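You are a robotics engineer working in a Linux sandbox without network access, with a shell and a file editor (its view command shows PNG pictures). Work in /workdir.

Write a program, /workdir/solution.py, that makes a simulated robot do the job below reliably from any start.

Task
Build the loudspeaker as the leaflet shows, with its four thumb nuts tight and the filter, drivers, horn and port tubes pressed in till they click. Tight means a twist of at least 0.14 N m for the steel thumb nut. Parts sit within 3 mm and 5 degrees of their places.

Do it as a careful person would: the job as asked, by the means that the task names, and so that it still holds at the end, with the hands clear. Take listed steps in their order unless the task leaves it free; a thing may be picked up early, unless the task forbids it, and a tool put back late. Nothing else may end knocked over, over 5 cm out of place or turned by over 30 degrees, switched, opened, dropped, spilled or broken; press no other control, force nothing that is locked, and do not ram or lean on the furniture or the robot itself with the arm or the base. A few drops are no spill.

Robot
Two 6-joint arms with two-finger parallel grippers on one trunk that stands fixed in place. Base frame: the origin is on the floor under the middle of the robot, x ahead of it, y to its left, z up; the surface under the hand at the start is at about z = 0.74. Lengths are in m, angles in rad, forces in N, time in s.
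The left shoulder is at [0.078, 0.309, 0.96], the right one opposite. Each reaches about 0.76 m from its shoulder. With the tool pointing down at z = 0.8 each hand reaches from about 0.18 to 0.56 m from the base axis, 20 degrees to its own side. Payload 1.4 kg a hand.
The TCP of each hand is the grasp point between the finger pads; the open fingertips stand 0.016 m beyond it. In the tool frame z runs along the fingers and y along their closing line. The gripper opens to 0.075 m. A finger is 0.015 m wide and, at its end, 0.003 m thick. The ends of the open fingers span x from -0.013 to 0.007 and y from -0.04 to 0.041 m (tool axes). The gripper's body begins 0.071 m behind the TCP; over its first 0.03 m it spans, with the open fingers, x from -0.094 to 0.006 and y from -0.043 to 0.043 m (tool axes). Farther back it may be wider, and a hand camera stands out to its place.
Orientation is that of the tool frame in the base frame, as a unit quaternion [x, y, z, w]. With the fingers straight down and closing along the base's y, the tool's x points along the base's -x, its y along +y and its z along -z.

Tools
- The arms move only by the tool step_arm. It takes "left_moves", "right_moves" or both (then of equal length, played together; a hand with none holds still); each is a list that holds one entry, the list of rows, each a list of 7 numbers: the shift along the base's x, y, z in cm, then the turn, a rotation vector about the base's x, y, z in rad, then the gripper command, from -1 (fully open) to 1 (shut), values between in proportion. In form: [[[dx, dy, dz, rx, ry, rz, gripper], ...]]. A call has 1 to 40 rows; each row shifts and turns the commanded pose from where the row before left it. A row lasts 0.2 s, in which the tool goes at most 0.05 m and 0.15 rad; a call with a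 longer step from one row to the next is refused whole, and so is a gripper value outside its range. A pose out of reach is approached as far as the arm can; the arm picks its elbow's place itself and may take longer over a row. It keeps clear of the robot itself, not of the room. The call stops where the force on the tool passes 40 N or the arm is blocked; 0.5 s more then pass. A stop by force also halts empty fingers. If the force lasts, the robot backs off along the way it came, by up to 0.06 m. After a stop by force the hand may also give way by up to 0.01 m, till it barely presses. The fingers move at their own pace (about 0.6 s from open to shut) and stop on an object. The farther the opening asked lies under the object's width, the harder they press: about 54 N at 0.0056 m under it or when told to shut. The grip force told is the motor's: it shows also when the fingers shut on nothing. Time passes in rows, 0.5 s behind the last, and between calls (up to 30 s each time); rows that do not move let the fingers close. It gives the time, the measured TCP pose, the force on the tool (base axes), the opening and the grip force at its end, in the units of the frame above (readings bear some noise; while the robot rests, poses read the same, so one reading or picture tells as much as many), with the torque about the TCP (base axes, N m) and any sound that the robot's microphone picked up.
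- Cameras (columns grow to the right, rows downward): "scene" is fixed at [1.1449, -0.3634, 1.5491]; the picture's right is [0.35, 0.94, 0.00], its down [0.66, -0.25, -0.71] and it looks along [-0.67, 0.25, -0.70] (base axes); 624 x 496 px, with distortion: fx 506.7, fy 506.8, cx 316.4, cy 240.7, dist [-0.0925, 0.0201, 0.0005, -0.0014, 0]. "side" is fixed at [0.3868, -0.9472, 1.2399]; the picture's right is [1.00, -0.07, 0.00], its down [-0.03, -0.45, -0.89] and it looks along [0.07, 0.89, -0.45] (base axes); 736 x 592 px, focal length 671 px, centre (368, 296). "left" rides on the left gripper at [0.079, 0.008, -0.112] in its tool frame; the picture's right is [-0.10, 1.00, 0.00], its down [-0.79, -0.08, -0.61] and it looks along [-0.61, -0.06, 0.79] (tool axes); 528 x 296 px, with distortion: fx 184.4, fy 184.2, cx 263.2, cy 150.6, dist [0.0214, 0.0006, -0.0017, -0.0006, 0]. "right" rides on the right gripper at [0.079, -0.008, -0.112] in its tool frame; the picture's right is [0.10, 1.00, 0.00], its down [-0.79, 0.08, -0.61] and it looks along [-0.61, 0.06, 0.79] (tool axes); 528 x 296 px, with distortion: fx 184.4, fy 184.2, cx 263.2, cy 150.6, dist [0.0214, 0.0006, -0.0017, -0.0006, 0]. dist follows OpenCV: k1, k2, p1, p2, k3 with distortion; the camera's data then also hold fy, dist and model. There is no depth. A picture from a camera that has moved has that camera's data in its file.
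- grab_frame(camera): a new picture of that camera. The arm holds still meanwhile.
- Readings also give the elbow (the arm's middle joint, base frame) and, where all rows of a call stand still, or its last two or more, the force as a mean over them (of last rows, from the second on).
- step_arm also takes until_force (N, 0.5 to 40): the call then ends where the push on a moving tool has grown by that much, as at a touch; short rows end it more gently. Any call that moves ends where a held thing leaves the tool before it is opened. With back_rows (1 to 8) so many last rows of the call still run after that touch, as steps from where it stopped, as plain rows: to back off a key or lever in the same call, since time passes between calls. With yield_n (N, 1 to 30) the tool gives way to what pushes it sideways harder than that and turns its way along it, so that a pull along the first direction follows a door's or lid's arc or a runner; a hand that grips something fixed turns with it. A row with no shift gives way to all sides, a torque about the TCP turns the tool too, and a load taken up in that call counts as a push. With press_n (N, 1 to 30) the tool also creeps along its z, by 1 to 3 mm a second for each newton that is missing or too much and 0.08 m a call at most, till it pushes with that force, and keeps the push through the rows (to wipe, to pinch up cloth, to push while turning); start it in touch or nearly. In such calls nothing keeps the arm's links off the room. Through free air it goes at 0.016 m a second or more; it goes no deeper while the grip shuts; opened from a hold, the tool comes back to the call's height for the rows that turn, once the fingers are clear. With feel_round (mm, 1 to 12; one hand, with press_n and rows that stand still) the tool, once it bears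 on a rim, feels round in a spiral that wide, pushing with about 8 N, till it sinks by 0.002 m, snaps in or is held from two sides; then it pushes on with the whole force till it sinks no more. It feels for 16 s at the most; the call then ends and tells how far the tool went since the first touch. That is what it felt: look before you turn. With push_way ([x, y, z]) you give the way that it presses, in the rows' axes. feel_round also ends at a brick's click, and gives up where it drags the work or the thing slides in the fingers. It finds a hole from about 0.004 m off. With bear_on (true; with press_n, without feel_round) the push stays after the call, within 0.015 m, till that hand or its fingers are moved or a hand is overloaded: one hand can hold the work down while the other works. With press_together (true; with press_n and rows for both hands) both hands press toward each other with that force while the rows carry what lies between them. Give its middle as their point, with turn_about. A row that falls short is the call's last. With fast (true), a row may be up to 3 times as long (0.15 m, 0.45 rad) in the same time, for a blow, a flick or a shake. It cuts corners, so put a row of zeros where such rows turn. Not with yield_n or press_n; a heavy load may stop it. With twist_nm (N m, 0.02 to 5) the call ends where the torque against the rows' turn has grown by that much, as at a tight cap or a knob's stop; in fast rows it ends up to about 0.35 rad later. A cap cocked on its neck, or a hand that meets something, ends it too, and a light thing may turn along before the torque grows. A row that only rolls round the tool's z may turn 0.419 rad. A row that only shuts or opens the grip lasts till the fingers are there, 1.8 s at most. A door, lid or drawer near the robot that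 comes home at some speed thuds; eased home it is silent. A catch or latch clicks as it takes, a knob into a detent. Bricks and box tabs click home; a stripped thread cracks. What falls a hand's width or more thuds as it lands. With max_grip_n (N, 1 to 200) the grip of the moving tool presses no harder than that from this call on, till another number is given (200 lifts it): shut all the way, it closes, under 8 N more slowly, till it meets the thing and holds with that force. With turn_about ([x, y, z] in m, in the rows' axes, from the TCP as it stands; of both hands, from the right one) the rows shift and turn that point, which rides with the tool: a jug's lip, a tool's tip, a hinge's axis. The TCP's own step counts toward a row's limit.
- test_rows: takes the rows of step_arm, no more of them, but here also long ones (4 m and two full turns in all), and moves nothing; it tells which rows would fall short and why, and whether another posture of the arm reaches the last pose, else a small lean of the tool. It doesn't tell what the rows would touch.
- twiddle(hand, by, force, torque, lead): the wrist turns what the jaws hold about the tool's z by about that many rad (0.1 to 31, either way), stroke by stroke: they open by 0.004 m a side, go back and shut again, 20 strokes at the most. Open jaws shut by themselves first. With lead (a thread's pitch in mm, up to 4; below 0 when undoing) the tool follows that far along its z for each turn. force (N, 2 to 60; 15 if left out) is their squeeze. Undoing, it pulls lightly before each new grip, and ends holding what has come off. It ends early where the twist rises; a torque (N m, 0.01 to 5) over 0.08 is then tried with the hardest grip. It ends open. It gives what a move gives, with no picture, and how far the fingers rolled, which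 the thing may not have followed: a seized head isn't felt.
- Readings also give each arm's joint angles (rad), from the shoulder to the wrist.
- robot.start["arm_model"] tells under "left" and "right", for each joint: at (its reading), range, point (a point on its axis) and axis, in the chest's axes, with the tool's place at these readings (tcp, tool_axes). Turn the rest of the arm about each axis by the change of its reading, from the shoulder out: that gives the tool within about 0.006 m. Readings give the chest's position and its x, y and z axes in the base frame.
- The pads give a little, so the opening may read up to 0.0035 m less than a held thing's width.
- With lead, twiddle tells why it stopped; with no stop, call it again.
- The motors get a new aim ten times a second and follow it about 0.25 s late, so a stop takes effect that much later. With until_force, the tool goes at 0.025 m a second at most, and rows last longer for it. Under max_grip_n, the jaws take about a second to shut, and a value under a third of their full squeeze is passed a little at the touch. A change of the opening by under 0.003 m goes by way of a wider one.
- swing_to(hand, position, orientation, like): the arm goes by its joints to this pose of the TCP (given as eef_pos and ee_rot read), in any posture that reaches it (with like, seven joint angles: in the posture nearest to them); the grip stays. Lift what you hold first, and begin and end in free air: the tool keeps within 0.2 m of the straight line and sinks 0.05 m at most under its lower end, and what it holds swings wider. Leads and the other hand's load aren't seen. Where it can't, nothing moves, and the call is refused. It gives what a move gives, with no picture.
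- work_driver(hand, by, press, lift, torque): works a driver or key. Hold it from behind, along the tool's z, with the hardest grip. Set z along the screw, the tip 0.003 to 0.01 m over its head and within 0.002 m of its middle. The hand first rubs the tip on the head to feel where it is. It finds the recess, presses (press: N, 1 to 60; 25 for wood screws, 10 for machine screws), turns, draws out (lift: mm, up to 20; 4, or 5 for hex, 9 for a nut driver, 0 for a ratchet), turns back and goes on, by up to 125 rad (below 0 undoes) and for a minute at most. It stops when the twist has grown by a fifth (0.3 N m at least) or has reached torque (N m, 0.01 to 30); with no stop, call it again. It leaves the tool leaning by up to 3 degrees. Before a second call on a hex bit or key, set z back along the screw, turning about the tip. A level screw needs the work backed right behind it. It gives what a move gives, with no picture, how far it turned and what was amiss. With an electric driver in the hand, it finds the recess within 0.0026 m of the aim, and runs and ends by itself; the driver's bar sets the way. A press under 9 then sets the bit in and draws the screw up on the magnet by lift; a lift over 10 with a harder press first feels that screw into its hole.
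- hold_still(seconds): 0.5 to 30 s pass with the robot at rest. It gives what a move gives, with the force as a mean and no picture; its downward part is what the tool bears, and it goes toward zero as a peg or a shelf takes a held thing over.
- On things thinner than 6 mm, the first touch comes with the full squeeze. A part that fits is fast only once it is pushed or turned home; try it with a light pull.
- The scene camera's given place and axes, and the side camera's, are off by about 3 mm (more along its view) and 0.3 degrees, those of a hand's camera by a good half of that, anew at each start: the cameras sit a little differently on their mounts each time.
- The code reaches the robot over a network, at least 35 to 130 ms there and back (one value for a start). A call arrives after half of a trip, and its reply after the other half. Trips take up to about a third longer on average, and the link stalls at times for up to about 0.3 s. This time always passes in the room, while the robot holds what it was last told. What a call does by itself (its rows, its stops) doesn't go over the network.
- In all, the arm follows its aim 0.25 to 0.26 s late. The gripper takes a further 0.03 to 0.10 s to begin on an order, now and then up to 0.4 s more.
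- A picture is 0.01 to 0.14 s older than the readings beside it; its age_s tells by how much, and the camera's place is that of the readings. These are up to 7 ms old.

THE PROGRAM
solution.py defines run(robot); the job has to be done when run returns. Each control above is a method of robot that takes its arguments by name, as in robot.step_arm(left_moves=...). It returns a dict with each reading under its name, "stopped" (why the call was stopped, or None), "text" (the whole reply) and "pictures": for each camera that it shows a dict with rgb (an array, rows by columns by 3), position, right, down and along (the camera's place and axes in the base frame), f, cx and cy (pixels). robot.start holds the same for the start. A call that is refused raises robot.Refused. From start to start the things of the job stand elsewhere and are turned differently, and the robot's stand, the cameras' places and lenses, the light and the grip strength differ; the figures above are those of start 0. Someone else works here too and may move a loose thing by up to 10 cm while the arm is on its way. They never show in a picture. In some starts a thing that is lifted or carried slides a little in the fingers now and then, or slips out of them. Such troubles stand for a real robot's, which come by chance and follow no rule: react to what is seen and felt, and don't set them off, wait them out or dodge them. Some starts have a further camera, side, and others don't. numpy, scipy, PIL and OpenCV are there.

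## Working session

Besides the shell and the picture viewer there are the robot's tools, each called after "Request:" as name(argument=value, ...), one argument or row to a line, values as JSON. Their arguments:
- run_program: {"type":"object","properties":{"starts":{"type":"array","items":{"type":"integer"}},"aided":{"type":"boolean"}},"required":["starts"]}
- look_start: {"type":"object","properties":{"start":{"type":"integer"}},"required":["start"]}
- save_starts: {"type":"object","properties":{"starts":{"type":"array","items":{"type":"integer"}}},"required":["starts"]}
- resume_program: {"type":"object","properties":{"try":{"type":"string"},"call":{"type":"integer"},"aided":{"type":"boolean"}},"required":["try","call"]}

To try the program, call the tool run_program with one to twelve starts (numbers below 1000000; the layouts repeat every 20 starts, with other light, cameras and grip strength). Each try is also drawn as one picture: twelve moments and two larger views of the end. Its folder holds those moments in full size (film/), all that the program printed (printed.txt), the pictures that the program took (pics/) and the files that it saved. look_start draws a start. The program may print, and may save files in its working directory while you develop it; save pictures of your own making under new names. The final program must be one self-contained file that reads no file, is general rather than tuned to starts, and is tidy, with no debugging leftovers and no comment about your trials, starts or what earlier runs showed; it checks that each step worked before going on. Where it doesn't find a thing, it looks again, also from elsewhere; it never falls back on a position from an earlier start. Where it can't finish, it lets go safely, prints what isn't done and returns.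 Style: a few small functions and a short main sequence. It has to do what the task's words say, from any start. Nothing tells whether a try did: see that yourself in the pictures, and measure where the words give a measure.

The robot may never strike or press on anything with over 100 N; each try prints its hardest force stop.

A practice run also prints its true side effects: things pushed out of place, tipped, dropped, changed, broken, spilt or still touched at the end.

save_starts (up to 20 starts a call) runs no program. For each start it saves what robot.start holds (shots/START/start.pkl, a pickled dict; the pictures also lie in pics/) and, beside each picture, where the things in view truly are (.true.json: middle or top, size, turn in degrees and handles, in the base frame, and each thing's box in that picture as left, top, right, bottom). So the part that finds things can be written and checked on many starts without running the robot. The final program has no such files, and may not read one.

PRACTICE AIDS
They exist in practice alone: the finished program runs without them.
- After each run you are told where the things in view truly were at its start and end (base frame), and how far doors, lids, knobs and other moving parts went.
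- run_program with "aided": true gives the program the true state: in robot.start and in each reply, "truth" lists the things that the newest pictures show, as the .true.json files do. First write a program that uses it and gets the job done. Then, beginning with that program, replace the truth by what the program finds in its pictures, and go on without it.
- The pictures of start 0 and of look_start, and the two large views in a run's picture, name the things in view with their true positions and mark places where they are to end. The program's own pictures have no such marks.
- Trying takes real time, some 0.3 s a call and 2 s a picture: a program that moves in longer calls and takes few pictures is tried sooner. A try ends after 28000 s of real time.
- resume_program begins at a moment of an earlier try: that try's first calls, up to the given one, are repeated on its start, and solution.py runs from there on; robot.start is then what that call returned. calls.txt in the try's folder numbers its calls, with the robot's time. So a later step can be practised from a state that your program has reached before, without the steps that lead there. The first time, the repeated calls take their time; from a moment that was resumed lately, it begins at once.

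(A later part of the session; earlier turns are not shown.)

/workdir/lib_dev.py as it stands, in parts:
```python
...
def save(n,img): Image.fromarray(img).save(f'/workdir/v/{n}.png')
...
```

View /workdir/v/ends022.png

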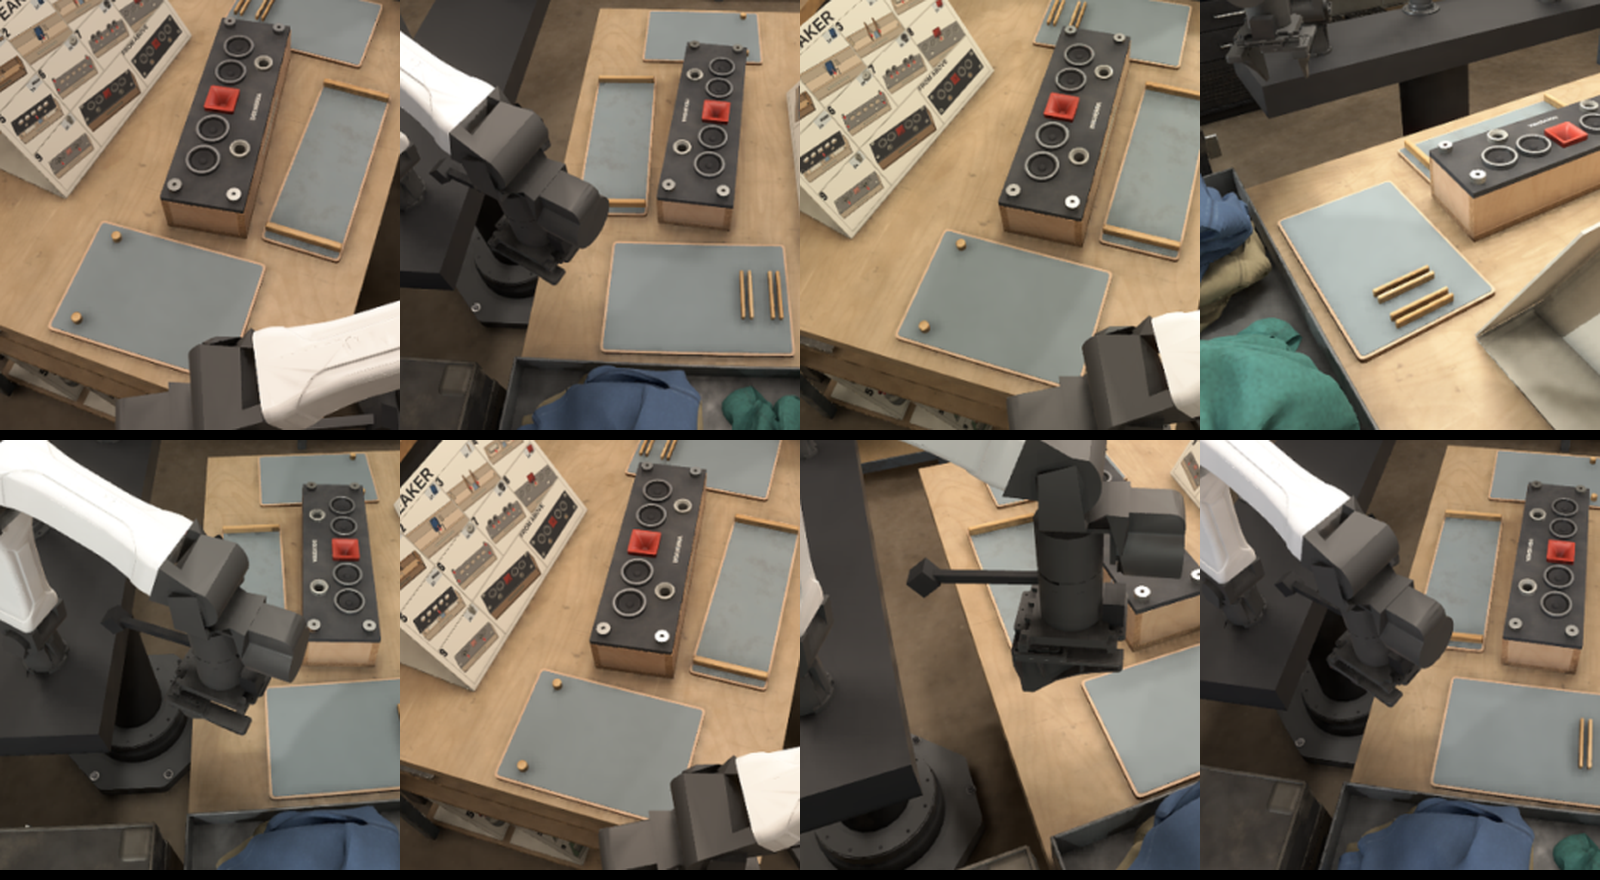

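```bash
cd /workdir && for s in 101 102 103 105 106 107 108 109; do echo "--- $s"; awk '/== checkpoint 3 /,/== checkpoint 5 /' runs/020_start$s/log.txt | grep "TAKE\|taken\|lined\|let go\|SET\|TROUBLE\|held" | cut -c1-130 | head -36; done | head -190; sed -n '/^def pad/,/^def /p' src/b_shapes.py | head -30; grep -n "pad" src/b_shapes.py
```

```text
--- 101
#114 t=180 TAKE pad right worth 0.88 lean 12 drop 0 [481.6 -369.4 748.2]
#121 t=195 TROUBLE dev.Trouble: the pad is not where it was < sight < grasp < grasp_low < move_part < fit_part
#126 t=204 TAKE pad right worth 0.89 lean 12 drop 0 [479.1 -434.4 747.7]
  #131 taken [0.3 0.9 -0.2] w49.1 F[-0.5 0.2 0.1] Mz-0.01 tilt 0
  #135 held 0.77/127 [1.0 -0.2 -2.0 -0.2 0.8 -0.5] vs grasp [1.0 -2.0 0.8]
  #136 lined [-0.5 -0.3 24.4] cab [-155.2 -15.8 45.3] T[-156.0 -17.0 45.0 -1.0 0.0]
  #137 let go at [-154.0 -15.3 21.1] T[-155.0 -16.0 21.0 -1.0 0.0] w48.9 F[2.2 2.7 1.4] Mz-0.01
#140 t=237 TAKE pad left worth 0.69 lean 34 drop 0 [387.7 6.1 772.9]
  #146 taken [-0.7 -0.1 -0.0] w48.8 F[-0.1 0.0 1.2] Mz-0.01 tilt 0
  #149 held 0.68/97 [-0.4 0.2 -0.3 0.1 -0.2 0.3] vs grasp [-0.4 -0.3 -0.2]
  #153 lined [1.9 0.2 2.6] cab [-1.9 -0.2 2.6] T[-1.0 1.0 1.0 0.0 1.0]
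  #155 let go at [0.8 0.2 0.9] T[0.0 0.0 0.0 0.0 1.0] w48.8 F[3.4 -1.0 0.5] Mz0.03
#158 t=267 SET pad seen [0.5 -0.8 -0.2 0.5] T[0.0 0.0 0.0 1.0 0.0] 
#158 t=267 TAKE pad right worth 0.83 lean 12 drop 0 [557.2 -369.8 748.0]
  #164 taken [0.8 0.0 0.1] w48.7 F[-0.5 0.0 0.5] Mz0.01 tilt 0
  #167 held 0.82/129 [-0.1 -0.2 0.1 0.2 -0.1 0.2] vs grasp [-0.1 0.1 -0.1]
  #170 lined [0.3 0.9 5.6] cab [0.3 0.9 5.6] T[0.0 0.0 6.0 0.0 0.0]
  #174 let go at [0.3 -1.0 0.2] T[0.0 -2.0 1.0 0.0 0.0] w48.7 F[-2.5 -0.8 0.8] Mz-0.01
#177 t=304 SET pad seen [0.6 -1.5 -0.2 0.3] T[1.0 -2.0 0.0 0.0 0.0] 
--- 102
#137 t=221 TAKE pad right worth 0.88 lean 12 drop 0 [491.0 -362.8 748.2]
  #143 taken [-0.8 -0.8 0.2] w49.2 F[-1.5 -0.4 -0.4] Mz-0.01 tilt 0
  #147 held 0.73/126 [1.1 -0.2 -0.8 0.2 -0.2 -0.1] vs grasp [1.1 -0.8 -0.2]
  #149 lined [-0.1 -0.1 24.3] cab [-164.6 -41.9 45.4] T[-164.8 -43.3 45.0 4.0 0.0]
  #150 let go at [-165.0 -39.5 22.0] T[-164.9 -41.3 22.0 4.0 0.0] w49.2 F[-0.2 -0.6 0.6] Mz0.03
#153 t=261 TAKE pad right worth 0.58 lean 40 drop 3 [386.8 -1.5 773.1]
  #159 taken [-0.3 -0.6 -0.0] w48.9 F[1.4 1.1 -0.6] Mz0.01 tilt 0
  #162 held 0.82/84 [-0.6 0.3 -0.3 0.0 0.1 -0.0] vs grasp [-0.6 -0.3 0.1]
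  #166 lined [-0.2 1.1 2.8] cab [-0.2 1.1 5.8] T[-0.6 2.2 5.0 0.0 0.0]
  #168 let go at [0.7 0.4 0.6] T[0.4 2.3 0.0 0.0 0.0] w48.9 F[-4.0 -1.2 0.5] Mz-0.03
#171 t=287 SET pad seen [0.6 2.6 -0.2 0.3] T[0.4 2.3 0.0 0.0 0.0] 
#171 t=287 TAKE pad left worth 0.05 lean 37 drop 7 [555.8 29.6 751.7]
  #178 taken [0.4 -0.0 -0.0] w48.8 F[2.8 -0.9 1.5] Mz-0.01 tilt 0
  #181 held 0.75/93 [-0.4 0.1 0.0 0.2 0.0 0.2] vs grasp [-0.4 0.0 0.0]
  #184 lined [-0.6 0.4 2.3] cab [0.6 -0.4 9.1] T[-0.4 0.2 8.0 0.0 2.0]
  #192 let go at [0.2 0.4 9.1] T[-0.4 0.2 8.0 0.0 2.0] w48.8 F[0.0 0.2 0.7] Mz-0.01
#195 t=329 SET pad seen [1.4 -2.1 -0.4 -0.2] T[1.6 0.4 0.0 0.0 0.0] 
#195 t=329 TAKE pad right worth 0.84 lean 12 drop 0 [565.4 -359.4 748.2]
  #201 taken [-0.4 0.4 -0.0] w48.9 F[-4.4 1.3 1.0] Mz-0.01 tilt 0
  #204 held 0.76/129 [-0.0 -0.0 0.6 0.1 -0.4 0.1] vs grasp [-0.0 0.6 -0.4]
  #208 lined [1.1 0.7 3.9] cab [1.1 0.7 3.9] T[1.4 -0.2 4.0 0.0 1.0]
  #214 let go at [1.0 -0.0 -0.0] T[1.4 -0.2 0.0 0.0 1.0] w48.9 F[-3.3 -1.1 1.1] Mz0.01
#217 t=368 SET pad seen [-0.5 -0.3 -0.2 0.1] T[0.5 -1.2 0.0 0.0 0.0] 
--- 103
#122 t=188 TAKE pad right worth 0.88 lean 12 drop 0 [484.3 -369.5 748.2]
  #129 taken [-0.1 -1.1 0.2] w49.1 F[-1.1 0.2 0.8] Mz-0.01 tilt 0
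  #133 held 0.67/124 [-0.7 -0.2 -1.1 -0.1 -0.4 -0.2] vs grasp [-0.7 -1.1 -0.4]
  #134 lined [-0.1 1.1 25.6] cab [-165.3 -36.4 46.7] T[-163.9 -35.5 45.0 3.0 0.0]
  #135 let go at [-163.5 -36.5 22.6] T[-162.9 -35.4 21.0 3.0 0.0] w49.1 F[0.3 0.4 1.7] Mz0.01
#138 t=225 TAKE pad left worth 0.64 lean 37 drop 0 [381.9 -1.4 773.2]
  #145 taken [-1.4 0.1 0.1] w48.7 F[-1.0 -0.1 0.5] Mz0.02 tilt 0
  #148 held 0.72/95 [-0.3 0.2 -0.2 -0.1 0.1 0.1] vs grasp [-0.3 -0.2 0.1]
  #151 lined [0.4 -0.1 2.7] cab [-0.4 0.1 2.7] T[0.5 -0.8 2.0 0.0 0.0]
  #153 let go at [-0.8 0.3 0.3] T[0.4 0.2 0.0 -1.0 0.0] w48.7 F[3.7 -1.0 0.9] Mz0.01
#156 t=257 SET pad seen [-1.1 -2.1 -0.3 -0.0] T[-0.6 0.1 0.0 0.0 0.0] 
#156 t=257 TAKE pad left worth 0.08 lean 27 drop 4 [546.3 23.9 751.6]
  #161 taken [0.6 0.3 -0.0] w49.0 F[4.3 -2.0 2.4] Mz-0.03 tilt 0
  #164 held 0.66/106 [0.6 0.3 -0.0 0.2 -0.7 0.0] vs grasp [0.6 -0.0 -0.7]
  #167 lined [-0.4 -0.1 0.7] cab [0.4 0.1 4.5] T[0.4 1.2 3.0 0.0 2.0]
  #175 let go at [0.1 1.0 6.9] T[1.4 1.2 6.0 -1.0 3.0] w49.0 F[-1.6 0.5 1.2] Mz0.00
#178 t=289 SET pad seen [0.4 0.7 -0.1 -0.4] T[1.4 1.2 0.0 -1.0 0.0] 
#178 t=289 TAKE pad right worth 0.83 lean 18 drop 0 [560.1 -369.6 748.0]
  #184 taken [-0.5 0.5 -0.1] w48.9 F[-3.3 0.1 -0.2] Mz0.02 tilt 0
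  #187 held 0.70/120 [-0.5 -0.2 -1.1 0.2 0.1 0.1] vs grasp [-0.5 -1.1 0.1]
  #189 lined [0.6 0.3 5.8] cab [0.6 0.3 5.8] T[-0.4 -0.2 6.0 -1.0 1.0]
  #191 let go at [0.3 0.2 0.3] T[-0.4 -1.2 0.0 -1.0 0.0] w48.9 F[0.1 0.2 0.8] Mz-0.01
#194 t=321 SET pad seen [-2.0 -0.1 -0.0 -0.9] T[-2.4 -1.3 0.0 -1.0 0.0] 
--- 105
#119 t=186 TAKE pad right worth 0.88 lean 12 drop 0 [480.3 -367.1 748.2]
  #125 taken [0.1 0.2 -0.0] w48.8 F[-0.9 0.7 0.1] Mz-0.01 tilt 0
  #129 held 0.76/125 [0.5 -0.2 -0.9 -0.1 -0.3 -0.3] vs grasp [0.5 -0.9 -0.3]
  #130 lined [0.1 -0.4 23.7] cab [-166.9 -59.7 44.7] T[-166.7 -58.7 44.0 3.0 1.0]
  #131 let go at [-167.5 -58.1 22.2] T[-166.8 -57.7 21.0 3.0 1.0] w48.8 F[0.8 0.2 0.5] Mz0.00
#134 t=225 TAKE pad left worth 0.63 lean 40 drop 3 [374.6 -12.2 773.1]
  #140 taken [-0.4 0.7 0.1] w48.8 F[-1.0 0.9 0.6] Mz-0.04 tilt 0
  #143 held 0.65/91 [-0.3 0.1 -0.5 0.2 0.2 0.2] vs grasp [-0.3 -0.5 0.2]
  #146 lined [0.9 -0.4 3.1] cab [-0.9 0.4 6.1] T[-0.6 0.1 5.0 -1.0 1.0]
  #148 let go at [0.4 -0.2 2.1] T[1.5 -0.8 2.0 -1.0 0.0] w48.8 F[-2.9 0.4 -0.5] Mz0.00
#151 t=256 SET pad seen [0.0 -2.9 -0.3 0.0] T[0.5 -0.8 0.0 0.0 0.0] 
#151 t=256 TAKE pad right worth 0.22 lean 31 drop 4 [545.4 33.0 751.8]
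  #157 taken [-0.0 0.7 -0.2] w48.7 F[-2.6 -1.9 0.6] Mz0.07 tilt 0
  #160 held 0.77/97 [-0.6 0.0 -0.4 0.2 -0.0 -0.2] vs grasp [-0.6 -0.4 -0.0]
  #163 lined [0.3 -0.2 3.1] cab [0.2 -0.2 6.9] T[0.4 0.2 6.0 0.0 2.0]
  #165 let go at [-0.1 0.0 2.7] T[0.5 -0.8 2.0 0.0 2.0] w48.7 F[-4.6 -1.9 1.2] Mz-0.02
#168 t=296 SET pad seen [1.0 0.3 -0.2 0.7] T[1.4 0.2 0.0 0.0 0.0] 
#168 t=296 TAKE pad right worth 0.84 lean 12 drop 0 [556.1 -367.9 747.9]
  #176 taken [1.0 -1.1 -0.2] w48.8 F[-3.5 0.2 -0.1] Mz0.00 tilt 0
  #179 held 0.78/129 [0.1 -0.1 0.7 0.2 -0.3 -0.3] vs grasp [0.1 0.7 -0.3]
  #183 lined [1.6 0.3 4.3] cab [1.6 0.3 4.3] T[0.6 -1.1 4.0 0.0 1.0]
  #185 let go at [0.6 0.0 -0.3] T[-0.4 -1.2 0.0 0.0 1.0] w48.8 F[4.4 0.8 1.8] Mz-0.02
#188 t=331 SET pad seen [-0.5 -0.5 -0.2 -0.4] T[-1.4 -1.2 0.0 -1.0 0.0] 
--- 106
#179 t=260 TAKE pad right worth 0.88 lean 12 drop 0 [479.0 -374.6 748.2]
  #186 taken [0.4 -0.4 -0.2] w49.1 F[0.0 -0.1 0.4] Mz-0.02 tilt 0
  #190 held 0.74/122 [-0.3 -0.4 -0.6 -0.2 -0.3 0.2] vs grasp [-0.3 -0.6 -0.3]
  #191 lined [0.2 -1.2 23.2] cab [-166.3 -38.4 44.3] T[-167.2 -39.9 43.0 -2.0 0.0]
  #192 let go at [-167.7 -37.4 21.4] T[-168.2 -38.9 21.0 -2.0 0.0] w49.1 F[-0.3 -0.3 2.2] Mz0.05
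#195 t=299 TAKE pad right worth 0.62 lean 37 drop 0 [384.7 -2.2 773.0]
  #202 taken [0.7 -0.1 0.2] w48.9 F[0.6 0.2 0.0] Mz-0.01 tilt 1
  #207 held 0.75/87 [-0.5 -0.1 -0.5 0.0 0.2 -0.3] vs grasp [-0.5 -0.5 0.2]
  #211 lined [1.4 -0.7 5.5] cab [1.4 -0.7 5.5] T[1.2 -1.0 5.0 0.0 1.0]
  #223 let go at [1.5 -1.1 2.1] T[1.2 -2.0 2.0 0.0 1.0] w48.9 F[-1.2 -1.0 0.6] Mz0.03
#226 t=338 SET pad seen [1.9 -0.4 -0.2 -0.4] T[1.2 -2.0 0.0 0.0 0.0] 
#226 t=338 TAKE pad right worth 0.84 lean 12 drop 0 [555.0 -376.0 747.9]
  #233 taken [0.3 -1.2 -0.0] w49.3 F[-3.3 0.7 -0.4] Mz-0.02 tilt 1
  #236 held 0.81/127 [0.3 -0.2 -0.2 -0.0 0.2 -0.2] vs grasp [0.3 -0.2 0.2]
  #240 lined [-1.1 -0.5 2.8] cab [-1.1 -0.5 2.8] T[-0.1 -0.0 3.0 0.0 0.0]
  #242 let go at [-0.4 0.5 1.7] T[-0.1 -0.0 2.0 0.0 0.0] w49.3 F[-3.2 -0.6 0.2] Mz-0.02
#245 t=372 SET pad seen [0.1 0.8 -0.3 -0.1] T[-0.1 -0.0 0.0 0.0 0.0] 
--- 107
#142 t=244 TAKE pad right worth 0.88 lean 12 drop 0 [485.7 -375.5 748.3]
  #147 taken [-0.1 1.2 -0.2] w48.8 F[1.3 -0.5 1.8] Mz0.00 tilt 0
  #151 held 0.66/125 [-0.1 -0.2 -2.4 -0.1 0.3 -0.2] vs grasp [-0.1 -2.4 0.3]
  #151 lined [0.4 -0.6 27.9] cab [-156.5 -32.2 48.7] T[-158.0 -33.0 47.0 0.0 0.0]
  #152 let go at [-156.9 -30.8 21.0] T[-158.0 -31.0 21.0 0.0 0.0] w48.8 F[0.9 -0.1 1.4] Mz-0.02
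#155 t=278 TAKE pad left worth 0.76 lean 31 drop 0 [386.7 -0.8 773.3]
  #161 taken [0.6 -0.8 -0.1] w48.9 F[1.1 0.0 0.5] Mz0.02 tilt 0
  #164 held 0.60/94 [-0.9 0.3 -0.6 0.1 -0.4 -0.1] vs grasp [-0.9 -0.6 -0.4]
  #166 lined [0.0 -0.8 3.6] cab [-0.0 0.8 3.6] T[-2.0 1.0 2.0 1.0 1.0]
  #168 let go at [-0.2 0.5 1.2] T[-1.0 0.0 0.0 1.0 1.0] w48.9 F[-3.9 1.6 0.7] Mz0.02
#171 t=305 SET pad seen [-0.4 0.2 -0.0 0.1] T[-1.0 1.0 0.0 1.0 0.0] 
#171 t=305 TAKE pad right worth 0.84 lean 12 drop 0 [561.5 -373.9 748.1]
  #177 taken [-0.4 1.2 -0.0] w48.7 F[-1.9 0.3 0.4] Mz0.01 tilt 0
  #180 held 0.69/126 [-0.1 -0.3 -0.3 0.0 0.1 -0.1] vs grasp [-0.1 -0.3 0.1]
  #184 lined [0.4 0.5 3.2] cab [0.4 0.5 3.2] T[2.0 -2.0 3.0 0.0 1.0]
  #188 let go at [-0.6 0.7 0.2] T[0.0 0.0 0.0 0.0 1.0] w48.7 F[-2.3 -1.3 0.8] Mz-0.03
#191 t=342 SET pad seen [-0.9 0.7 -0.1 -0.2] T[0.0 0.0 0.0 0.0 0.0] 
--- 108
#122 t=185 TAKE pad right worth 0.87 lean 12 drop 0 [487.1 -369.7 748.3]
  #127 taken [-0.6 0.5 -0.2] w48.7 F[-0.5 0.7 1.5] Mz0.00 tilt 0
  #131 held 0.81/121 [-0.2 -0.3 -0.3 0.1 -0.2 -0.1] vs grasp [-0.2 -0.3 -0.2]
  #132 lined [-0.8 -0.4 23.4] cab [-153.2 -28.9 44.3] T[-153.0 -30.0 44.0 1.0 0.0]
  #133 let go at [-152.2 -28.7 21.4] T[-152.0 -30.0 21.0 1.0 1.0] w48.7 F[0.7 0.4 1.1] Mz0.03
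#136 t=221 TAKE pad left worth 0.73 lean 34 drop 0 [391.3 1.2 773.1]
  #142 taken [-0.3 0.0 -0.5] w48.9 F[1.6 -0.5 1.2] Mz-0.01 tilt 0
  #145 held 0.74/106 [-0.4 0.1 -0.0 -0.2 0.0 0.2] vs grasp [-0.4 -0.0 0.0]
  #149 lined [0.9 0.1 3.3] cab [-0.9 -0.1 3.3] T[-1.0 2.0 4.0 1.0 1.0]
  #155 let go at [0.2 -0.1 2.5] T[0.0 1.0 3.0 0.0 1.0] w48.9 F[1.6 -1.2 1.2] Mz0.04
#158 t=256 SET pad seen [-0.4 -0.0 -0.3 0.5] T[-1.0 1.0 0.0 1.0 0.0] 
#158 t=256 TAKE pad right worth 0.83 lean 12 drop 0 [563.1 -370.6 748.0]
  #164 taken [-0.8 0.2 -0.0] w48.9 F[-4.4 0.8 1.5] Mz-0.01 tilt 0
  #167 held 0.83/127 [-0.7 -0.2 -0.2 0.3 -0.6 0.1] vs grasp [-0.7 -0.2 -0.6]
  #170 lined [0.6 -0.1 5.7] cab [0.6 -0.1 5.7] T[2.0 -1.0 6.0 0.0 1.0]
  #178 let go at [0.0 0.2 -0.2] T[1.0 0.0 0.0 0.0 1.0] w48.9 F[-0.2 1.0 1.7] Mz0.01
#181 t=296 SET pad seen [-1.0 -0.1 -0.2 -0.2] T[0.0 0.0 0.0 0.0 0.0] 
--- 109
#119 t=190 TAKE pad right worth 0.88 lean 12 drop 0 [483.0 -363.3 748.3]
  #124 taken [0.8 -0.7 0.0] w48.9 F[1.2 0.1 0.6] Mz-0.04 tilt 0
  #128 held 0.66/126 [0.5 -0.2 -0.8 -0.1 -0.1 -0.2] vs grasp [0.5 -0.8 -0.1]
  #129 lined [-0.8 -0.9 23.4] cab [-167.2 -26.1 44.4] T[-167.0 -26.0 44.0 0.0 0.0]
  #130 let go at [-165.5 -25.0 22.0] T[-166.0 -25.0 21.0 0.0 1.0] w48.9 F[-0.5 -0.3 2.2] Mz-0.01
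#133 t=223 TAKE pad left worth 0.83 lean 31 drop 0 [376.9 4.1 773.3]
  #139 taken [0.5 0.3 0.0] w48.7 F[1.9 -1.1 1.7] Mz0.02 tilt 0
  #142 held 0.75/110 [-1.9 0.1 -0.9 -0.2 -0.9 0.2] vs grasp [-1.9 -0.9 -0.9]
  #145 lined [0.3 -0.2 2.3] cab [-0.3 0.2 2.3] T[0.0 2.0 2.0 0.0 1.0]
  #147 let go at [-0.2 0.3 1.0] T[0.0 1.0 0.0 0.0 1.0] w48.7 F[-2.3 0.9 0.1] Mz-0.03
#150 t=253 SET pad seen [-0.3 -0.8 -0.4 1.9] T[0.0 0.0 0.0 2.0 0.0] 
#150 t=253 TAKE pad right worth 0.83 lean 12 drop 0 [558.6 -362.8 748.0]
  #156 taken [-0.2 -0.0 0.1] w49.1 F[-2.8 0.8 -0.1] Mz0.02 tilt 0
  #159 held 0.68/125 [-0.1 -0.2 -1.1 0.2 0.2 -0.1] vs grasp [-0.1 -1.1 0.2]
  #163 lined [-0.9 -1.8 3.2] cab [-0.9 -1.8 3.2] T[-1.0 -2.0 4.0 0.0 0.0]
  #173 let go at [0.1 1.0 1.8] T[0.0 -1.0 1.0 -1.0 1.0] w49.1 F[6.9 1.2 -0.3] Mz0.00
#176 t=296 SET pad seen [0.4 0.1 0.1 -0.6] T[0.0 0.0 0.0 -1.0 0.0] 
def pad_shape():
    s, x, y, z, bevel = Shape(), 25.2, 50.05, 19.75, 3.8
    for level in (0, z):
        s.rect(x - bevel, y - bevel, level)
    for k in (1, -1):
        for level in (bevel, z - bevel):
            s.line((k * x, bevel - y, level), (k * x, y - bevel, level))
            s.line((bevel - x, k * y, level), (x - bevel, k * y, level))
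    for inset in bevel * (1 - np.eye(3)):
        s.box(inset - (x, y, 0), (x, y, z) - inset)
    return s


def nut_shape():
152:def pad_shape():
208:          'brace': brace_shape(), 'pad': pad_shape(), 'nut': nut_shape(),
212:# The two fingers as their camera sees them: x, y outward from the pad, z in the tool's frame, in mm.
```

```bash
cd /workdir && cat src/b_shapes.py; ls v | head -80
```

```text
# ---------------------------------------------------------------- shapes

EDGE, DARK_LINE = 0, 1


class Shape:
    """Edges to look for and solids that hide them; given in mm from the middle of the foot, kept in m."""

    def __init__(self, step=3.0):
        self.step, self.marks = step, np.zeros((0, 8))
        self.boxes, self.drums, self.limbs, self.fitted = [], [], [], []

    def add(self, points, tangents, kind, weight):
        n = len(points)
        self.marks = np.vstack([self.marks, np.c_[points * MM, tangents * self.step * MM, [kind] * n, [weight] * n]])

    def line(self, a, b, kind=EDGE, weight=1.0):
        a, b = np.array(a, float), np.array(b, float)
        n = max(int(size(b - a) / self.step + 0.37) - 1, 1)
        self.add(a + np.outer(np.arange(1, n + 1) / (n + 1), b - a), np.tile((b - a) / size(b - a), (n, 1)), kind, weight)

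    def path(self, corners, **how):
        for a, b in zip(corners, corners[1:]):
            self.line(a, b, **how)

    def rect(self, x, y, z, at=(0, 0), **how):
        self.path([(at[0] + i * x, at[1] + j * y, z) for i, j in CORNERS + CORNERS[:1]], **how)

    def uprights(self, x, y, z0, z1, **how):
        for i, j in CORNERS:
            self.line((i * x, j * y, z0), (i * x, j * y, z1), **how)

    def ring(self, centre, radius, n, axes=(0, 1), weight=1.0):
        angle = np.arange(n)[:, None] * 2 * np.pi / n
        u, v = np.eye(3)[list(axes)]
        self.add(centre + radius * (np.cos(angle) * u + np.sin(angle) * v), np.cos(angle) * v - np.sin(angle) * u, EDGE, weight)

    def box(self, a, b):
        self.boxes.append(((np.minimum(a, b) + 0.3) * MM, (np.maximum(a, b) - 0.3) * MM))

    def drum(self, radius, z0, z1, at=(0, 0), limbs=0, weight=1.0):
        self.drums.append(np.array([*at, radius - 0.3, z0 + 0.3, z1 - 0.3]) * MM)
        self.limbs += [[at[0] * MM, at[1] * MM, z * MM, radius * MM, weight] for z in np.linspace(z0, z1, limbs + 2)[1:-1]]

    def outline(self, eye):
        """The marks as seen from eye, with the sides of the drums and the parts fitted to this one."""
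        marks = [self.marks]
        if self.limbs:
            limbs = np.array(self.limbs * 2)
            to_eye = eye[:2] - limbs[:, :2]
            half = np.arccos(np.minimum(limbs[:, 3] / np.linalg.norm(to_eye, axis=1), 1))
            angle = np.arctan2(to_eye[:, 1], to_eye[:, 0]) + half * np.repeat([1, -1], len(self.limbs))
            xy = limbs[:, :2] + limbs[:, 3:4] * np.c_[np.cos(angle), np.sin(angle)]
            marks.append(np.c_[xy, limbs[:, 2], [[0, 0, self.step * MM, EDGE]] * len(xy), limbs[:, 4]])
        for shape, pose in self.fitted:
            own = shape.outline(apply(inverse(pose), eye))
            marks.append(np.c_[apply(pose, own[:, :3]), own[:, 3:6] @ pose[:3, :3].T, own[:, 6:]])
        return np.vstack(marks)

    def hides(self, pose, eye, points):
        eye, points = apply(inverse(pose), eye), apply(inverse(pose), points)
        way = points - eye + 1e-12
        hidden = np.zeros(len(points), bool)
        for low, high in self.boxes:
            a, b = (low - eye) / way, (high - eye) / way
            hidden |= np.minimum(a, b).max(1).clip(0) < np.minimum(np.maximum(a, b).min(1), 1)
        for x, y, radius, z0, z1 in self.drums:
            off, level = eye[:2] - (x, y), (way[:, :2] ** 2).sum(1)
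            middle = -(way[:, :2] @ off) / level
            half = np.sqrt(np.maximum(middle ** 2 - (off @ off - radius ** 2) / level, 0))
            a, b = (z0 - eye[2]) / way[:, 2], (z1 - eye[2]) / way[:, 2]
            hidden |= np.maximum(middle - half, np.minimum(a, b)).clip(0) < np.minimum(middle + half, np.maximum(a, b)).clip(None, 1)
        for shape, place in self.fitted:
            hidden |= shape.hides(place, eye, points)
        return hidden

    def distance(self, pose, points):
        """How far each point is from the solids; below zero inside."""
        points = apply(inverse(pose), points)
        outside = [np.maximum(low - points, points - high) for low, high in self.boxes]
        outside += [np.c_[np.hypot(points[:, 0] - x, points[:, 1] - y) - radius, np.maximum(z0 - points[:, 2], points[:, 2] - z1)]
                    for x, y, radius, z0, z1 in self.drums]
        return np.min([np.ones(len(points))] + [np.linalg.norm(d.clip(0), axis=1) + d.max(1).clip(None, 0) for d in outside]
                      + [shape.distance(place, points) for shape, place in self.fitted], axis=0)


def cabinet_shape():
    s, top = Shape(4), 77.5
    s.rect(65, 200, top)
    s.rect(65, 200, 0, weight=0.3)
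    s.uprights(65, 200, 0, top, weight=0.5)
    s.path([(-65, -65, 36.2), (-65, 65, 36.2), (-65, 65, 52.7), (-65, -65, 52.7), (-65, -65, 36.2)])
    s.rect(52.4, 187.4, 12.2, weight=0.3)
    s.rect(31.5, 19.85, 14.1, kind=DARK_LINE, weight=2)
    s.box((-65, -200, 0), (65, 200, 12.2))
    for k in (1, -1):
        s.line((k * 52.4, -171.8, top), (k * 52.4, 171.8, top))
        s.line((-36.7, k * 187.4, top), (36.7, k * 187.4, top))
        s.box((k * 52.4, -200, 0), (k * 65, 200, top))
        s.box((-65, k * 187.4, 0), (65, k * 200, top))
    for i, j in CORNERS:
        post = [(i * 52.4, j * 171.8), (i * 36.7, j * 171.8), (i * 36.7, j * 187.4)]
        s.path([(*xy, top) for xy in post])
        for xy in post:
            s.line((*xy, 12.2), (*xy, top), weight=0.5)
        s.box((*post[0], 0), (*post[2], top))
        s.drum(2.55, top, 95, (i * 46.2, j * 181), limbs=4, weight=0.5)
        for y in (24.2, 29.1, 34.8, 39.7):
            s.line((i * 46, j * y, 12.2), (i * 46, j * y, 58), weight=0.3)
    return s


def baffle_shape():
    s = Shape(4)
    s.rect(65, 200, 9)
    s.rect(65, 200, 0)
    s.box((-65, -200, 0), (65, 200, 9))
    s.rect(20.2, 20.2, 9, at=(16, 0))
    for i, j in CORNERS:
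        s.ring((i * 46, j * 181, 9), 3.3, 8)
    for j in (1, -1):
        s.ring((16, j * 63, 9), 22.7, 32)
        s.ring((16, j * 125, 9), 22.7, 32)
        s.ring((-36, j * 94, 9), 12.1, 20)
    return s


def tray_shape(x, y, outward):
    """A tray, and the room beyond it, where other things stand."""
    s = Shape(5)
    s.rect(x, y, 8)
    s.box((-300, outward * (y + 27), 0), (300, outward * 400, 100))
    return s


def block_shape(x, y, z):
    s = Shape()
    s.rect(x, y, z)
    s.rect(x, y, 0)
    s.uprights(x, y, 0, z)
    s.box((-x, -y, 0), (x, y, z))
    return s


def brace_shape():
    s = block_shape(3, 52.5, 63.4)
    for i, j in CORNERS:
        s.ring((3 * i, 25 * j, 31.3), 11, 20, axes=(1, 2))
    return s


def pad_shape():
    s, x, y, z, bevel = Shape(), 25.2, 50.05, 19.75, 3.8
    for level in (0, z):
        s.rect(x - bevel, y - bevel, level)
    for k in (1, -1):
        for level in (bevel, z - bevel):
            s.line((k * x, bevel - y, level), (k * x, y - bevel, level))
            s.line((bevel - x, k * y, level), (x - bevel, k * y, level))
    for inset in bevel * (1 - np.eye(3)):
        s.box(inset - (x, y, 0), (x, y, z) - inset)
    return s


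def nut_shape():
    s = Shape()
    s.ring((0, 0, 12.55), 10.75, 24)
    s.ring((0, 0, 12.55), 2.7, 8)
    s.ring((0, 0, 0), 10.75, 24, weight=0.5)
    s.drum(10.75, 0, 12.55, limbs=3)
    return s


def driver_shape():
    s = Shape()
    s.ring((0, 0, 44.25), 26.95, 48)
    s.ring((0, 0, 44.25), 22.1, 48)
    s.ring((0, 0, 35.85), 26.95, 48)
    s.ring((0, 0, 0), 18.3, 32, weight=0.5)
    s.drum(26.95, 35.85, 44.25, limbs=2)
    s.drum(18.3, 0, 15, limbs=4)
    s.drum(19, 15, 35.85)
    return s


def horn_shape():
    s = Shape()
    s.rect(25, 25, 44)
    s.rect(25, 25, 35.6)
    s.uprights(25, 25, 35.6, 44)
    s.box((-25, -25, 35.6), (25, 25, 44))
    s.drum(15, 0, 35.6)
    return s


def port_shape():
    s = Shape()
    s.ring((0, 0, 43.25), 16.1, 32)
    s.ring((0, 0, 43.25), 11.5, 24, weight=0.3)
    s.ring((0, 0, 35.4), 16.1, 32)
    s.ring((0, 0, 0), 11.55, 24)
    s.drum(16.1, 35.4, 43.25, limbs=2)
    s.drum(11.55, 0, 35.4, limbs=10)
    return s


SHAPES = {'baffle': baffle_shape(), 'filter': block_shape(29.9, 17.75, 24.95),
          'brace': brace_shape(), 'pad': pad_shape(), 'nut': nut_shape(),
          'driver': driver_shape(), 'horn': horn_shape(), 'port': port_shape(),
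          'right tray': tray_shape(145.5, 92.6, -1), 'left tray': tray_shape(136, 90.8, 1)}

# The two fingers as their camera sees them: x, y outward from the pad, z in the tool's frame, in mm.
FINGERS = {-1: [(-45.4, 2.3, -30.1), (-7.5, 0.3, 13.2), (4, 1.2, 17.3), (7, 2.4, 11.8), (8, 6.6, -15.6), (7.2, 22.7, -51.9), (5.1, 24.3, -68.6)],
           1: [(-44.6, 1.4, -30.8), (-7.1, -0.2, 13.9), (3.4, 0.8, 17.2), (6.6, 1.5, 12.8), (7.7, 5.5, -15), (7.9, 22.7, -56.3), (4.7, 25.7, -61.5)]}


def hand_balls(opening):
    """Balls that fill the hand and the room that it needs around it: x, y, z and radius in the tool's frame, in m."""
    def chain(*balls):
        return np.vstack([np.linspace(a, b, int(size(np.subtract(a, b)) / 7) + 2) for a, b in zip(balls, balls[1:])])

    finger = chain((-93, 22, -54, 3), (-70, 16, -45, 3), (-45, 10, -30, 2), (-7.5, 3, 13, 0), (4.5, 3, 16, 0), (7, 3, 11, 0),
                   (7, 6, -15, 1), (7, 22, -52, 2), (7, 23, -70, 3), (-93, 22, -70, 3)) + (0, opening / 2 / MM, 0, 0)
    body = chain((0, 37, -77, 8), (0, -37, -77, 8), (-88, -37, -77, 8), (-88, 37, -77, 8))
    camera = np.vstack([chain((0, 0, -125, 16), (70, 0, -125, 16)), [(87, -8, -122, 22), (87, 8, -122, 22)]])
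    return np.vstack([finger, finger * (1, -1, 1, 1), body, camera]) * MM
a.png
b.png
c.png
ends022.png
filter.png
m0.png
m1.png
p2.png
p3.png
p4.png
pad.png
```

```bash
cd /workdir && sed -n '/^#138 /,/^#194 /p' runs/020_start103/log.txt | cut -c1-140 | head -60; python3 - <<'EOF'
from PIL import Image
import glob,os
fs=['020_start103/ov/0156.jpg','020_start103/ov/0194.jpg','020_start105/ov/0151.jpg','020_start102/ov/0171.jpg']
W=Image.new('RGB',(1600,900))
for i,f in enumerate(fs):
    im=Image.open('/workdir/runs/'+f); W.paste(im.resize((800,448)),(i%2*800,i//2*450))
W.save('/workdir/v/a.png')
EOF
```

```text
#138 t=225 TAKE pad left worth 0.64 lean 37 drop 0 [381.9 -1.4 773.2]
  #141 look l 0.79/784  [0.8 -0.3 -1.1 0.2 -0.1 -0.1] pad 0.74/145
  #143 look l 0.76/645  [-0.1 -0.6 -0.2 0.1 0.2 -0.2] pad 0.65/122
  #145 taken [-1.4 0.1 0.1] w48.7 F[-1.0 -0.1 0.5] Mz0.02 tilt 0
  #148 look l 0.79/483  [-0.9 -1.6 0.2 0.0 -0.3 -0.1] cab 0.78/266
  #148 held 0.72/95 [-0.3 0.2 -0.2 -0.1 0.1 0.1] vs grasp [-0.3 -0.2 0.1]
  #150 look l 0.72/236  [0.2 -0.4 0.5 0.1 -0.1 -0.0] cab 0.72/224
  #151 lined [0.4 -0.1 2.7] cab [-0.4 0.1 2.7] T[0.5 -0.8 2.0 0.0 0.0]
  #153 look l 0.67/211  [0.1 0.6 -0.2 0.2 0.0 0.1] 
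  #153 let go at [-0.8 0.3 0.3] T[0.4 0.2 0.0 -1.0 0.0] w48.7 F[3.7 -1.0 0.9] Mz0.01
  #156 look l 0.79/749  [0.4 0.5 0.3 0.1 -0.2 0.0] pad 0.83/118
#156 t=257 SET pad seen [-1.1 -2.1 -0.3 -0.0] T[-0.6 0.1 0.0 0.0 0.0] 
#156 t=257 TAKE pad left worth 0.08 lean 27 drop 4 [546.3 23.9 751.6]
  #158 look l 0.79/563  [-0.1 -1.2 0.5 -0.1 -0.1 -0.1] pad 0.82/71
  #160 look l 0.75/243  [0.0 0.1 0.2 0.1 -0.1 0.0] pad 0.90/13
  #161 taken [0.6 0.3 -0.0] w49.0 F[4.3 -2.0 2.4] Mz-0.03 tilt 0
  #164 look l 0.80/620  [0.1 -1.0 -0.5 -0.1 -0.1 -0.1] cab 0.78/319
  #164 held 0.66/106 [0.6 0.3 -0.0 0.2 -0.7 0.0] vs grasp [0.6 -0.0 -0.7]
  #166 look l 0.78/288  [0.5 1.2 0.7 0.2 -0.2 0.1] cab 0.74/166
  #167 lined [-0.4 -0.1 0.7] cab [0.4 0.1 4.5] T[0.4 1.2 3.0 0.0 2.0]
  #169 look l 0.77/261  [-0.1 -0.1 -0.0 -0.1 0.0 -0.0] 
  #175 let go at [0.1 1.0 6.9] T[1.4 1.2 6.0 -1.0 3.0] w49.0 F[-1.6 0.5 1.2] Mz0.00
  #178 look l 0.78/843  [0.1 0.0 -0.5 0.1 -0.1 -0.0] pad 0.74/109
#178 t=289 SET pad seen [0.4 0.7 -0.1 -0.4] T[1.4 1.2 0.0 -1.0 0.0] 
== checkpoint 4 at call 178 t=289.1
#178 t=289 TAKE pad right worth 0.83 lean 18 drop 0 [560.1 -369.6 748.0]
  #181 look r 0.82/441  [0.1 -1.4 -0.3 -0.0 0.1 -0.3] pad 0.82/153
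  #183 look r 0.75/389  [0.1 0.5 -0.2 -0.0 -0.0 -0.1] pad 0.82/146
  #184 taken [-0.5 0.5 -0.1] w48.9 F[-3.3 0.1 -0.2] Mz0.02 tilt 0
  #187 look r 0.79/460  [-0.2 -1.0 -0.7 0.0 -0.0 -0.0] cab 0.75/252
  #187 held 0.70/120 [-0.5 -0.2 -1.1 0.2 0.1 0.1] vs grasp [-0.5 -1.1 0.1]
  #189 look r 0.79/276  [0.1 -0.4 0.5 -0.0 -0.1 0.1] cab 0.76/173
  #189 lined [0.6 0.3 5.8] cab [0.6 0.3 5.8] T[-0.4 -0.2 6.0 -1.0 1.0]
  #191 look r 0.79/254  [-0.3 -0.2 -0.2 -0.0 0.0 -0.0] 
  #191 let go at [0.3 0.2 0.3] T[-0.4 -1.2 0.0 -1.0 0.0] w48.9 F[0.1 0.2 0.8] Mz-0.01
  #194 look r 0.78/744  [-0.3 0.2 0.3 -0.0 0.0 0.1] pad 0.82/164
#194 t=321 SET pad seen [-2.0 -0.1 -0.0 -0.9] T[-2.4 -1.3 0.0 -1.0 0.0] 
```

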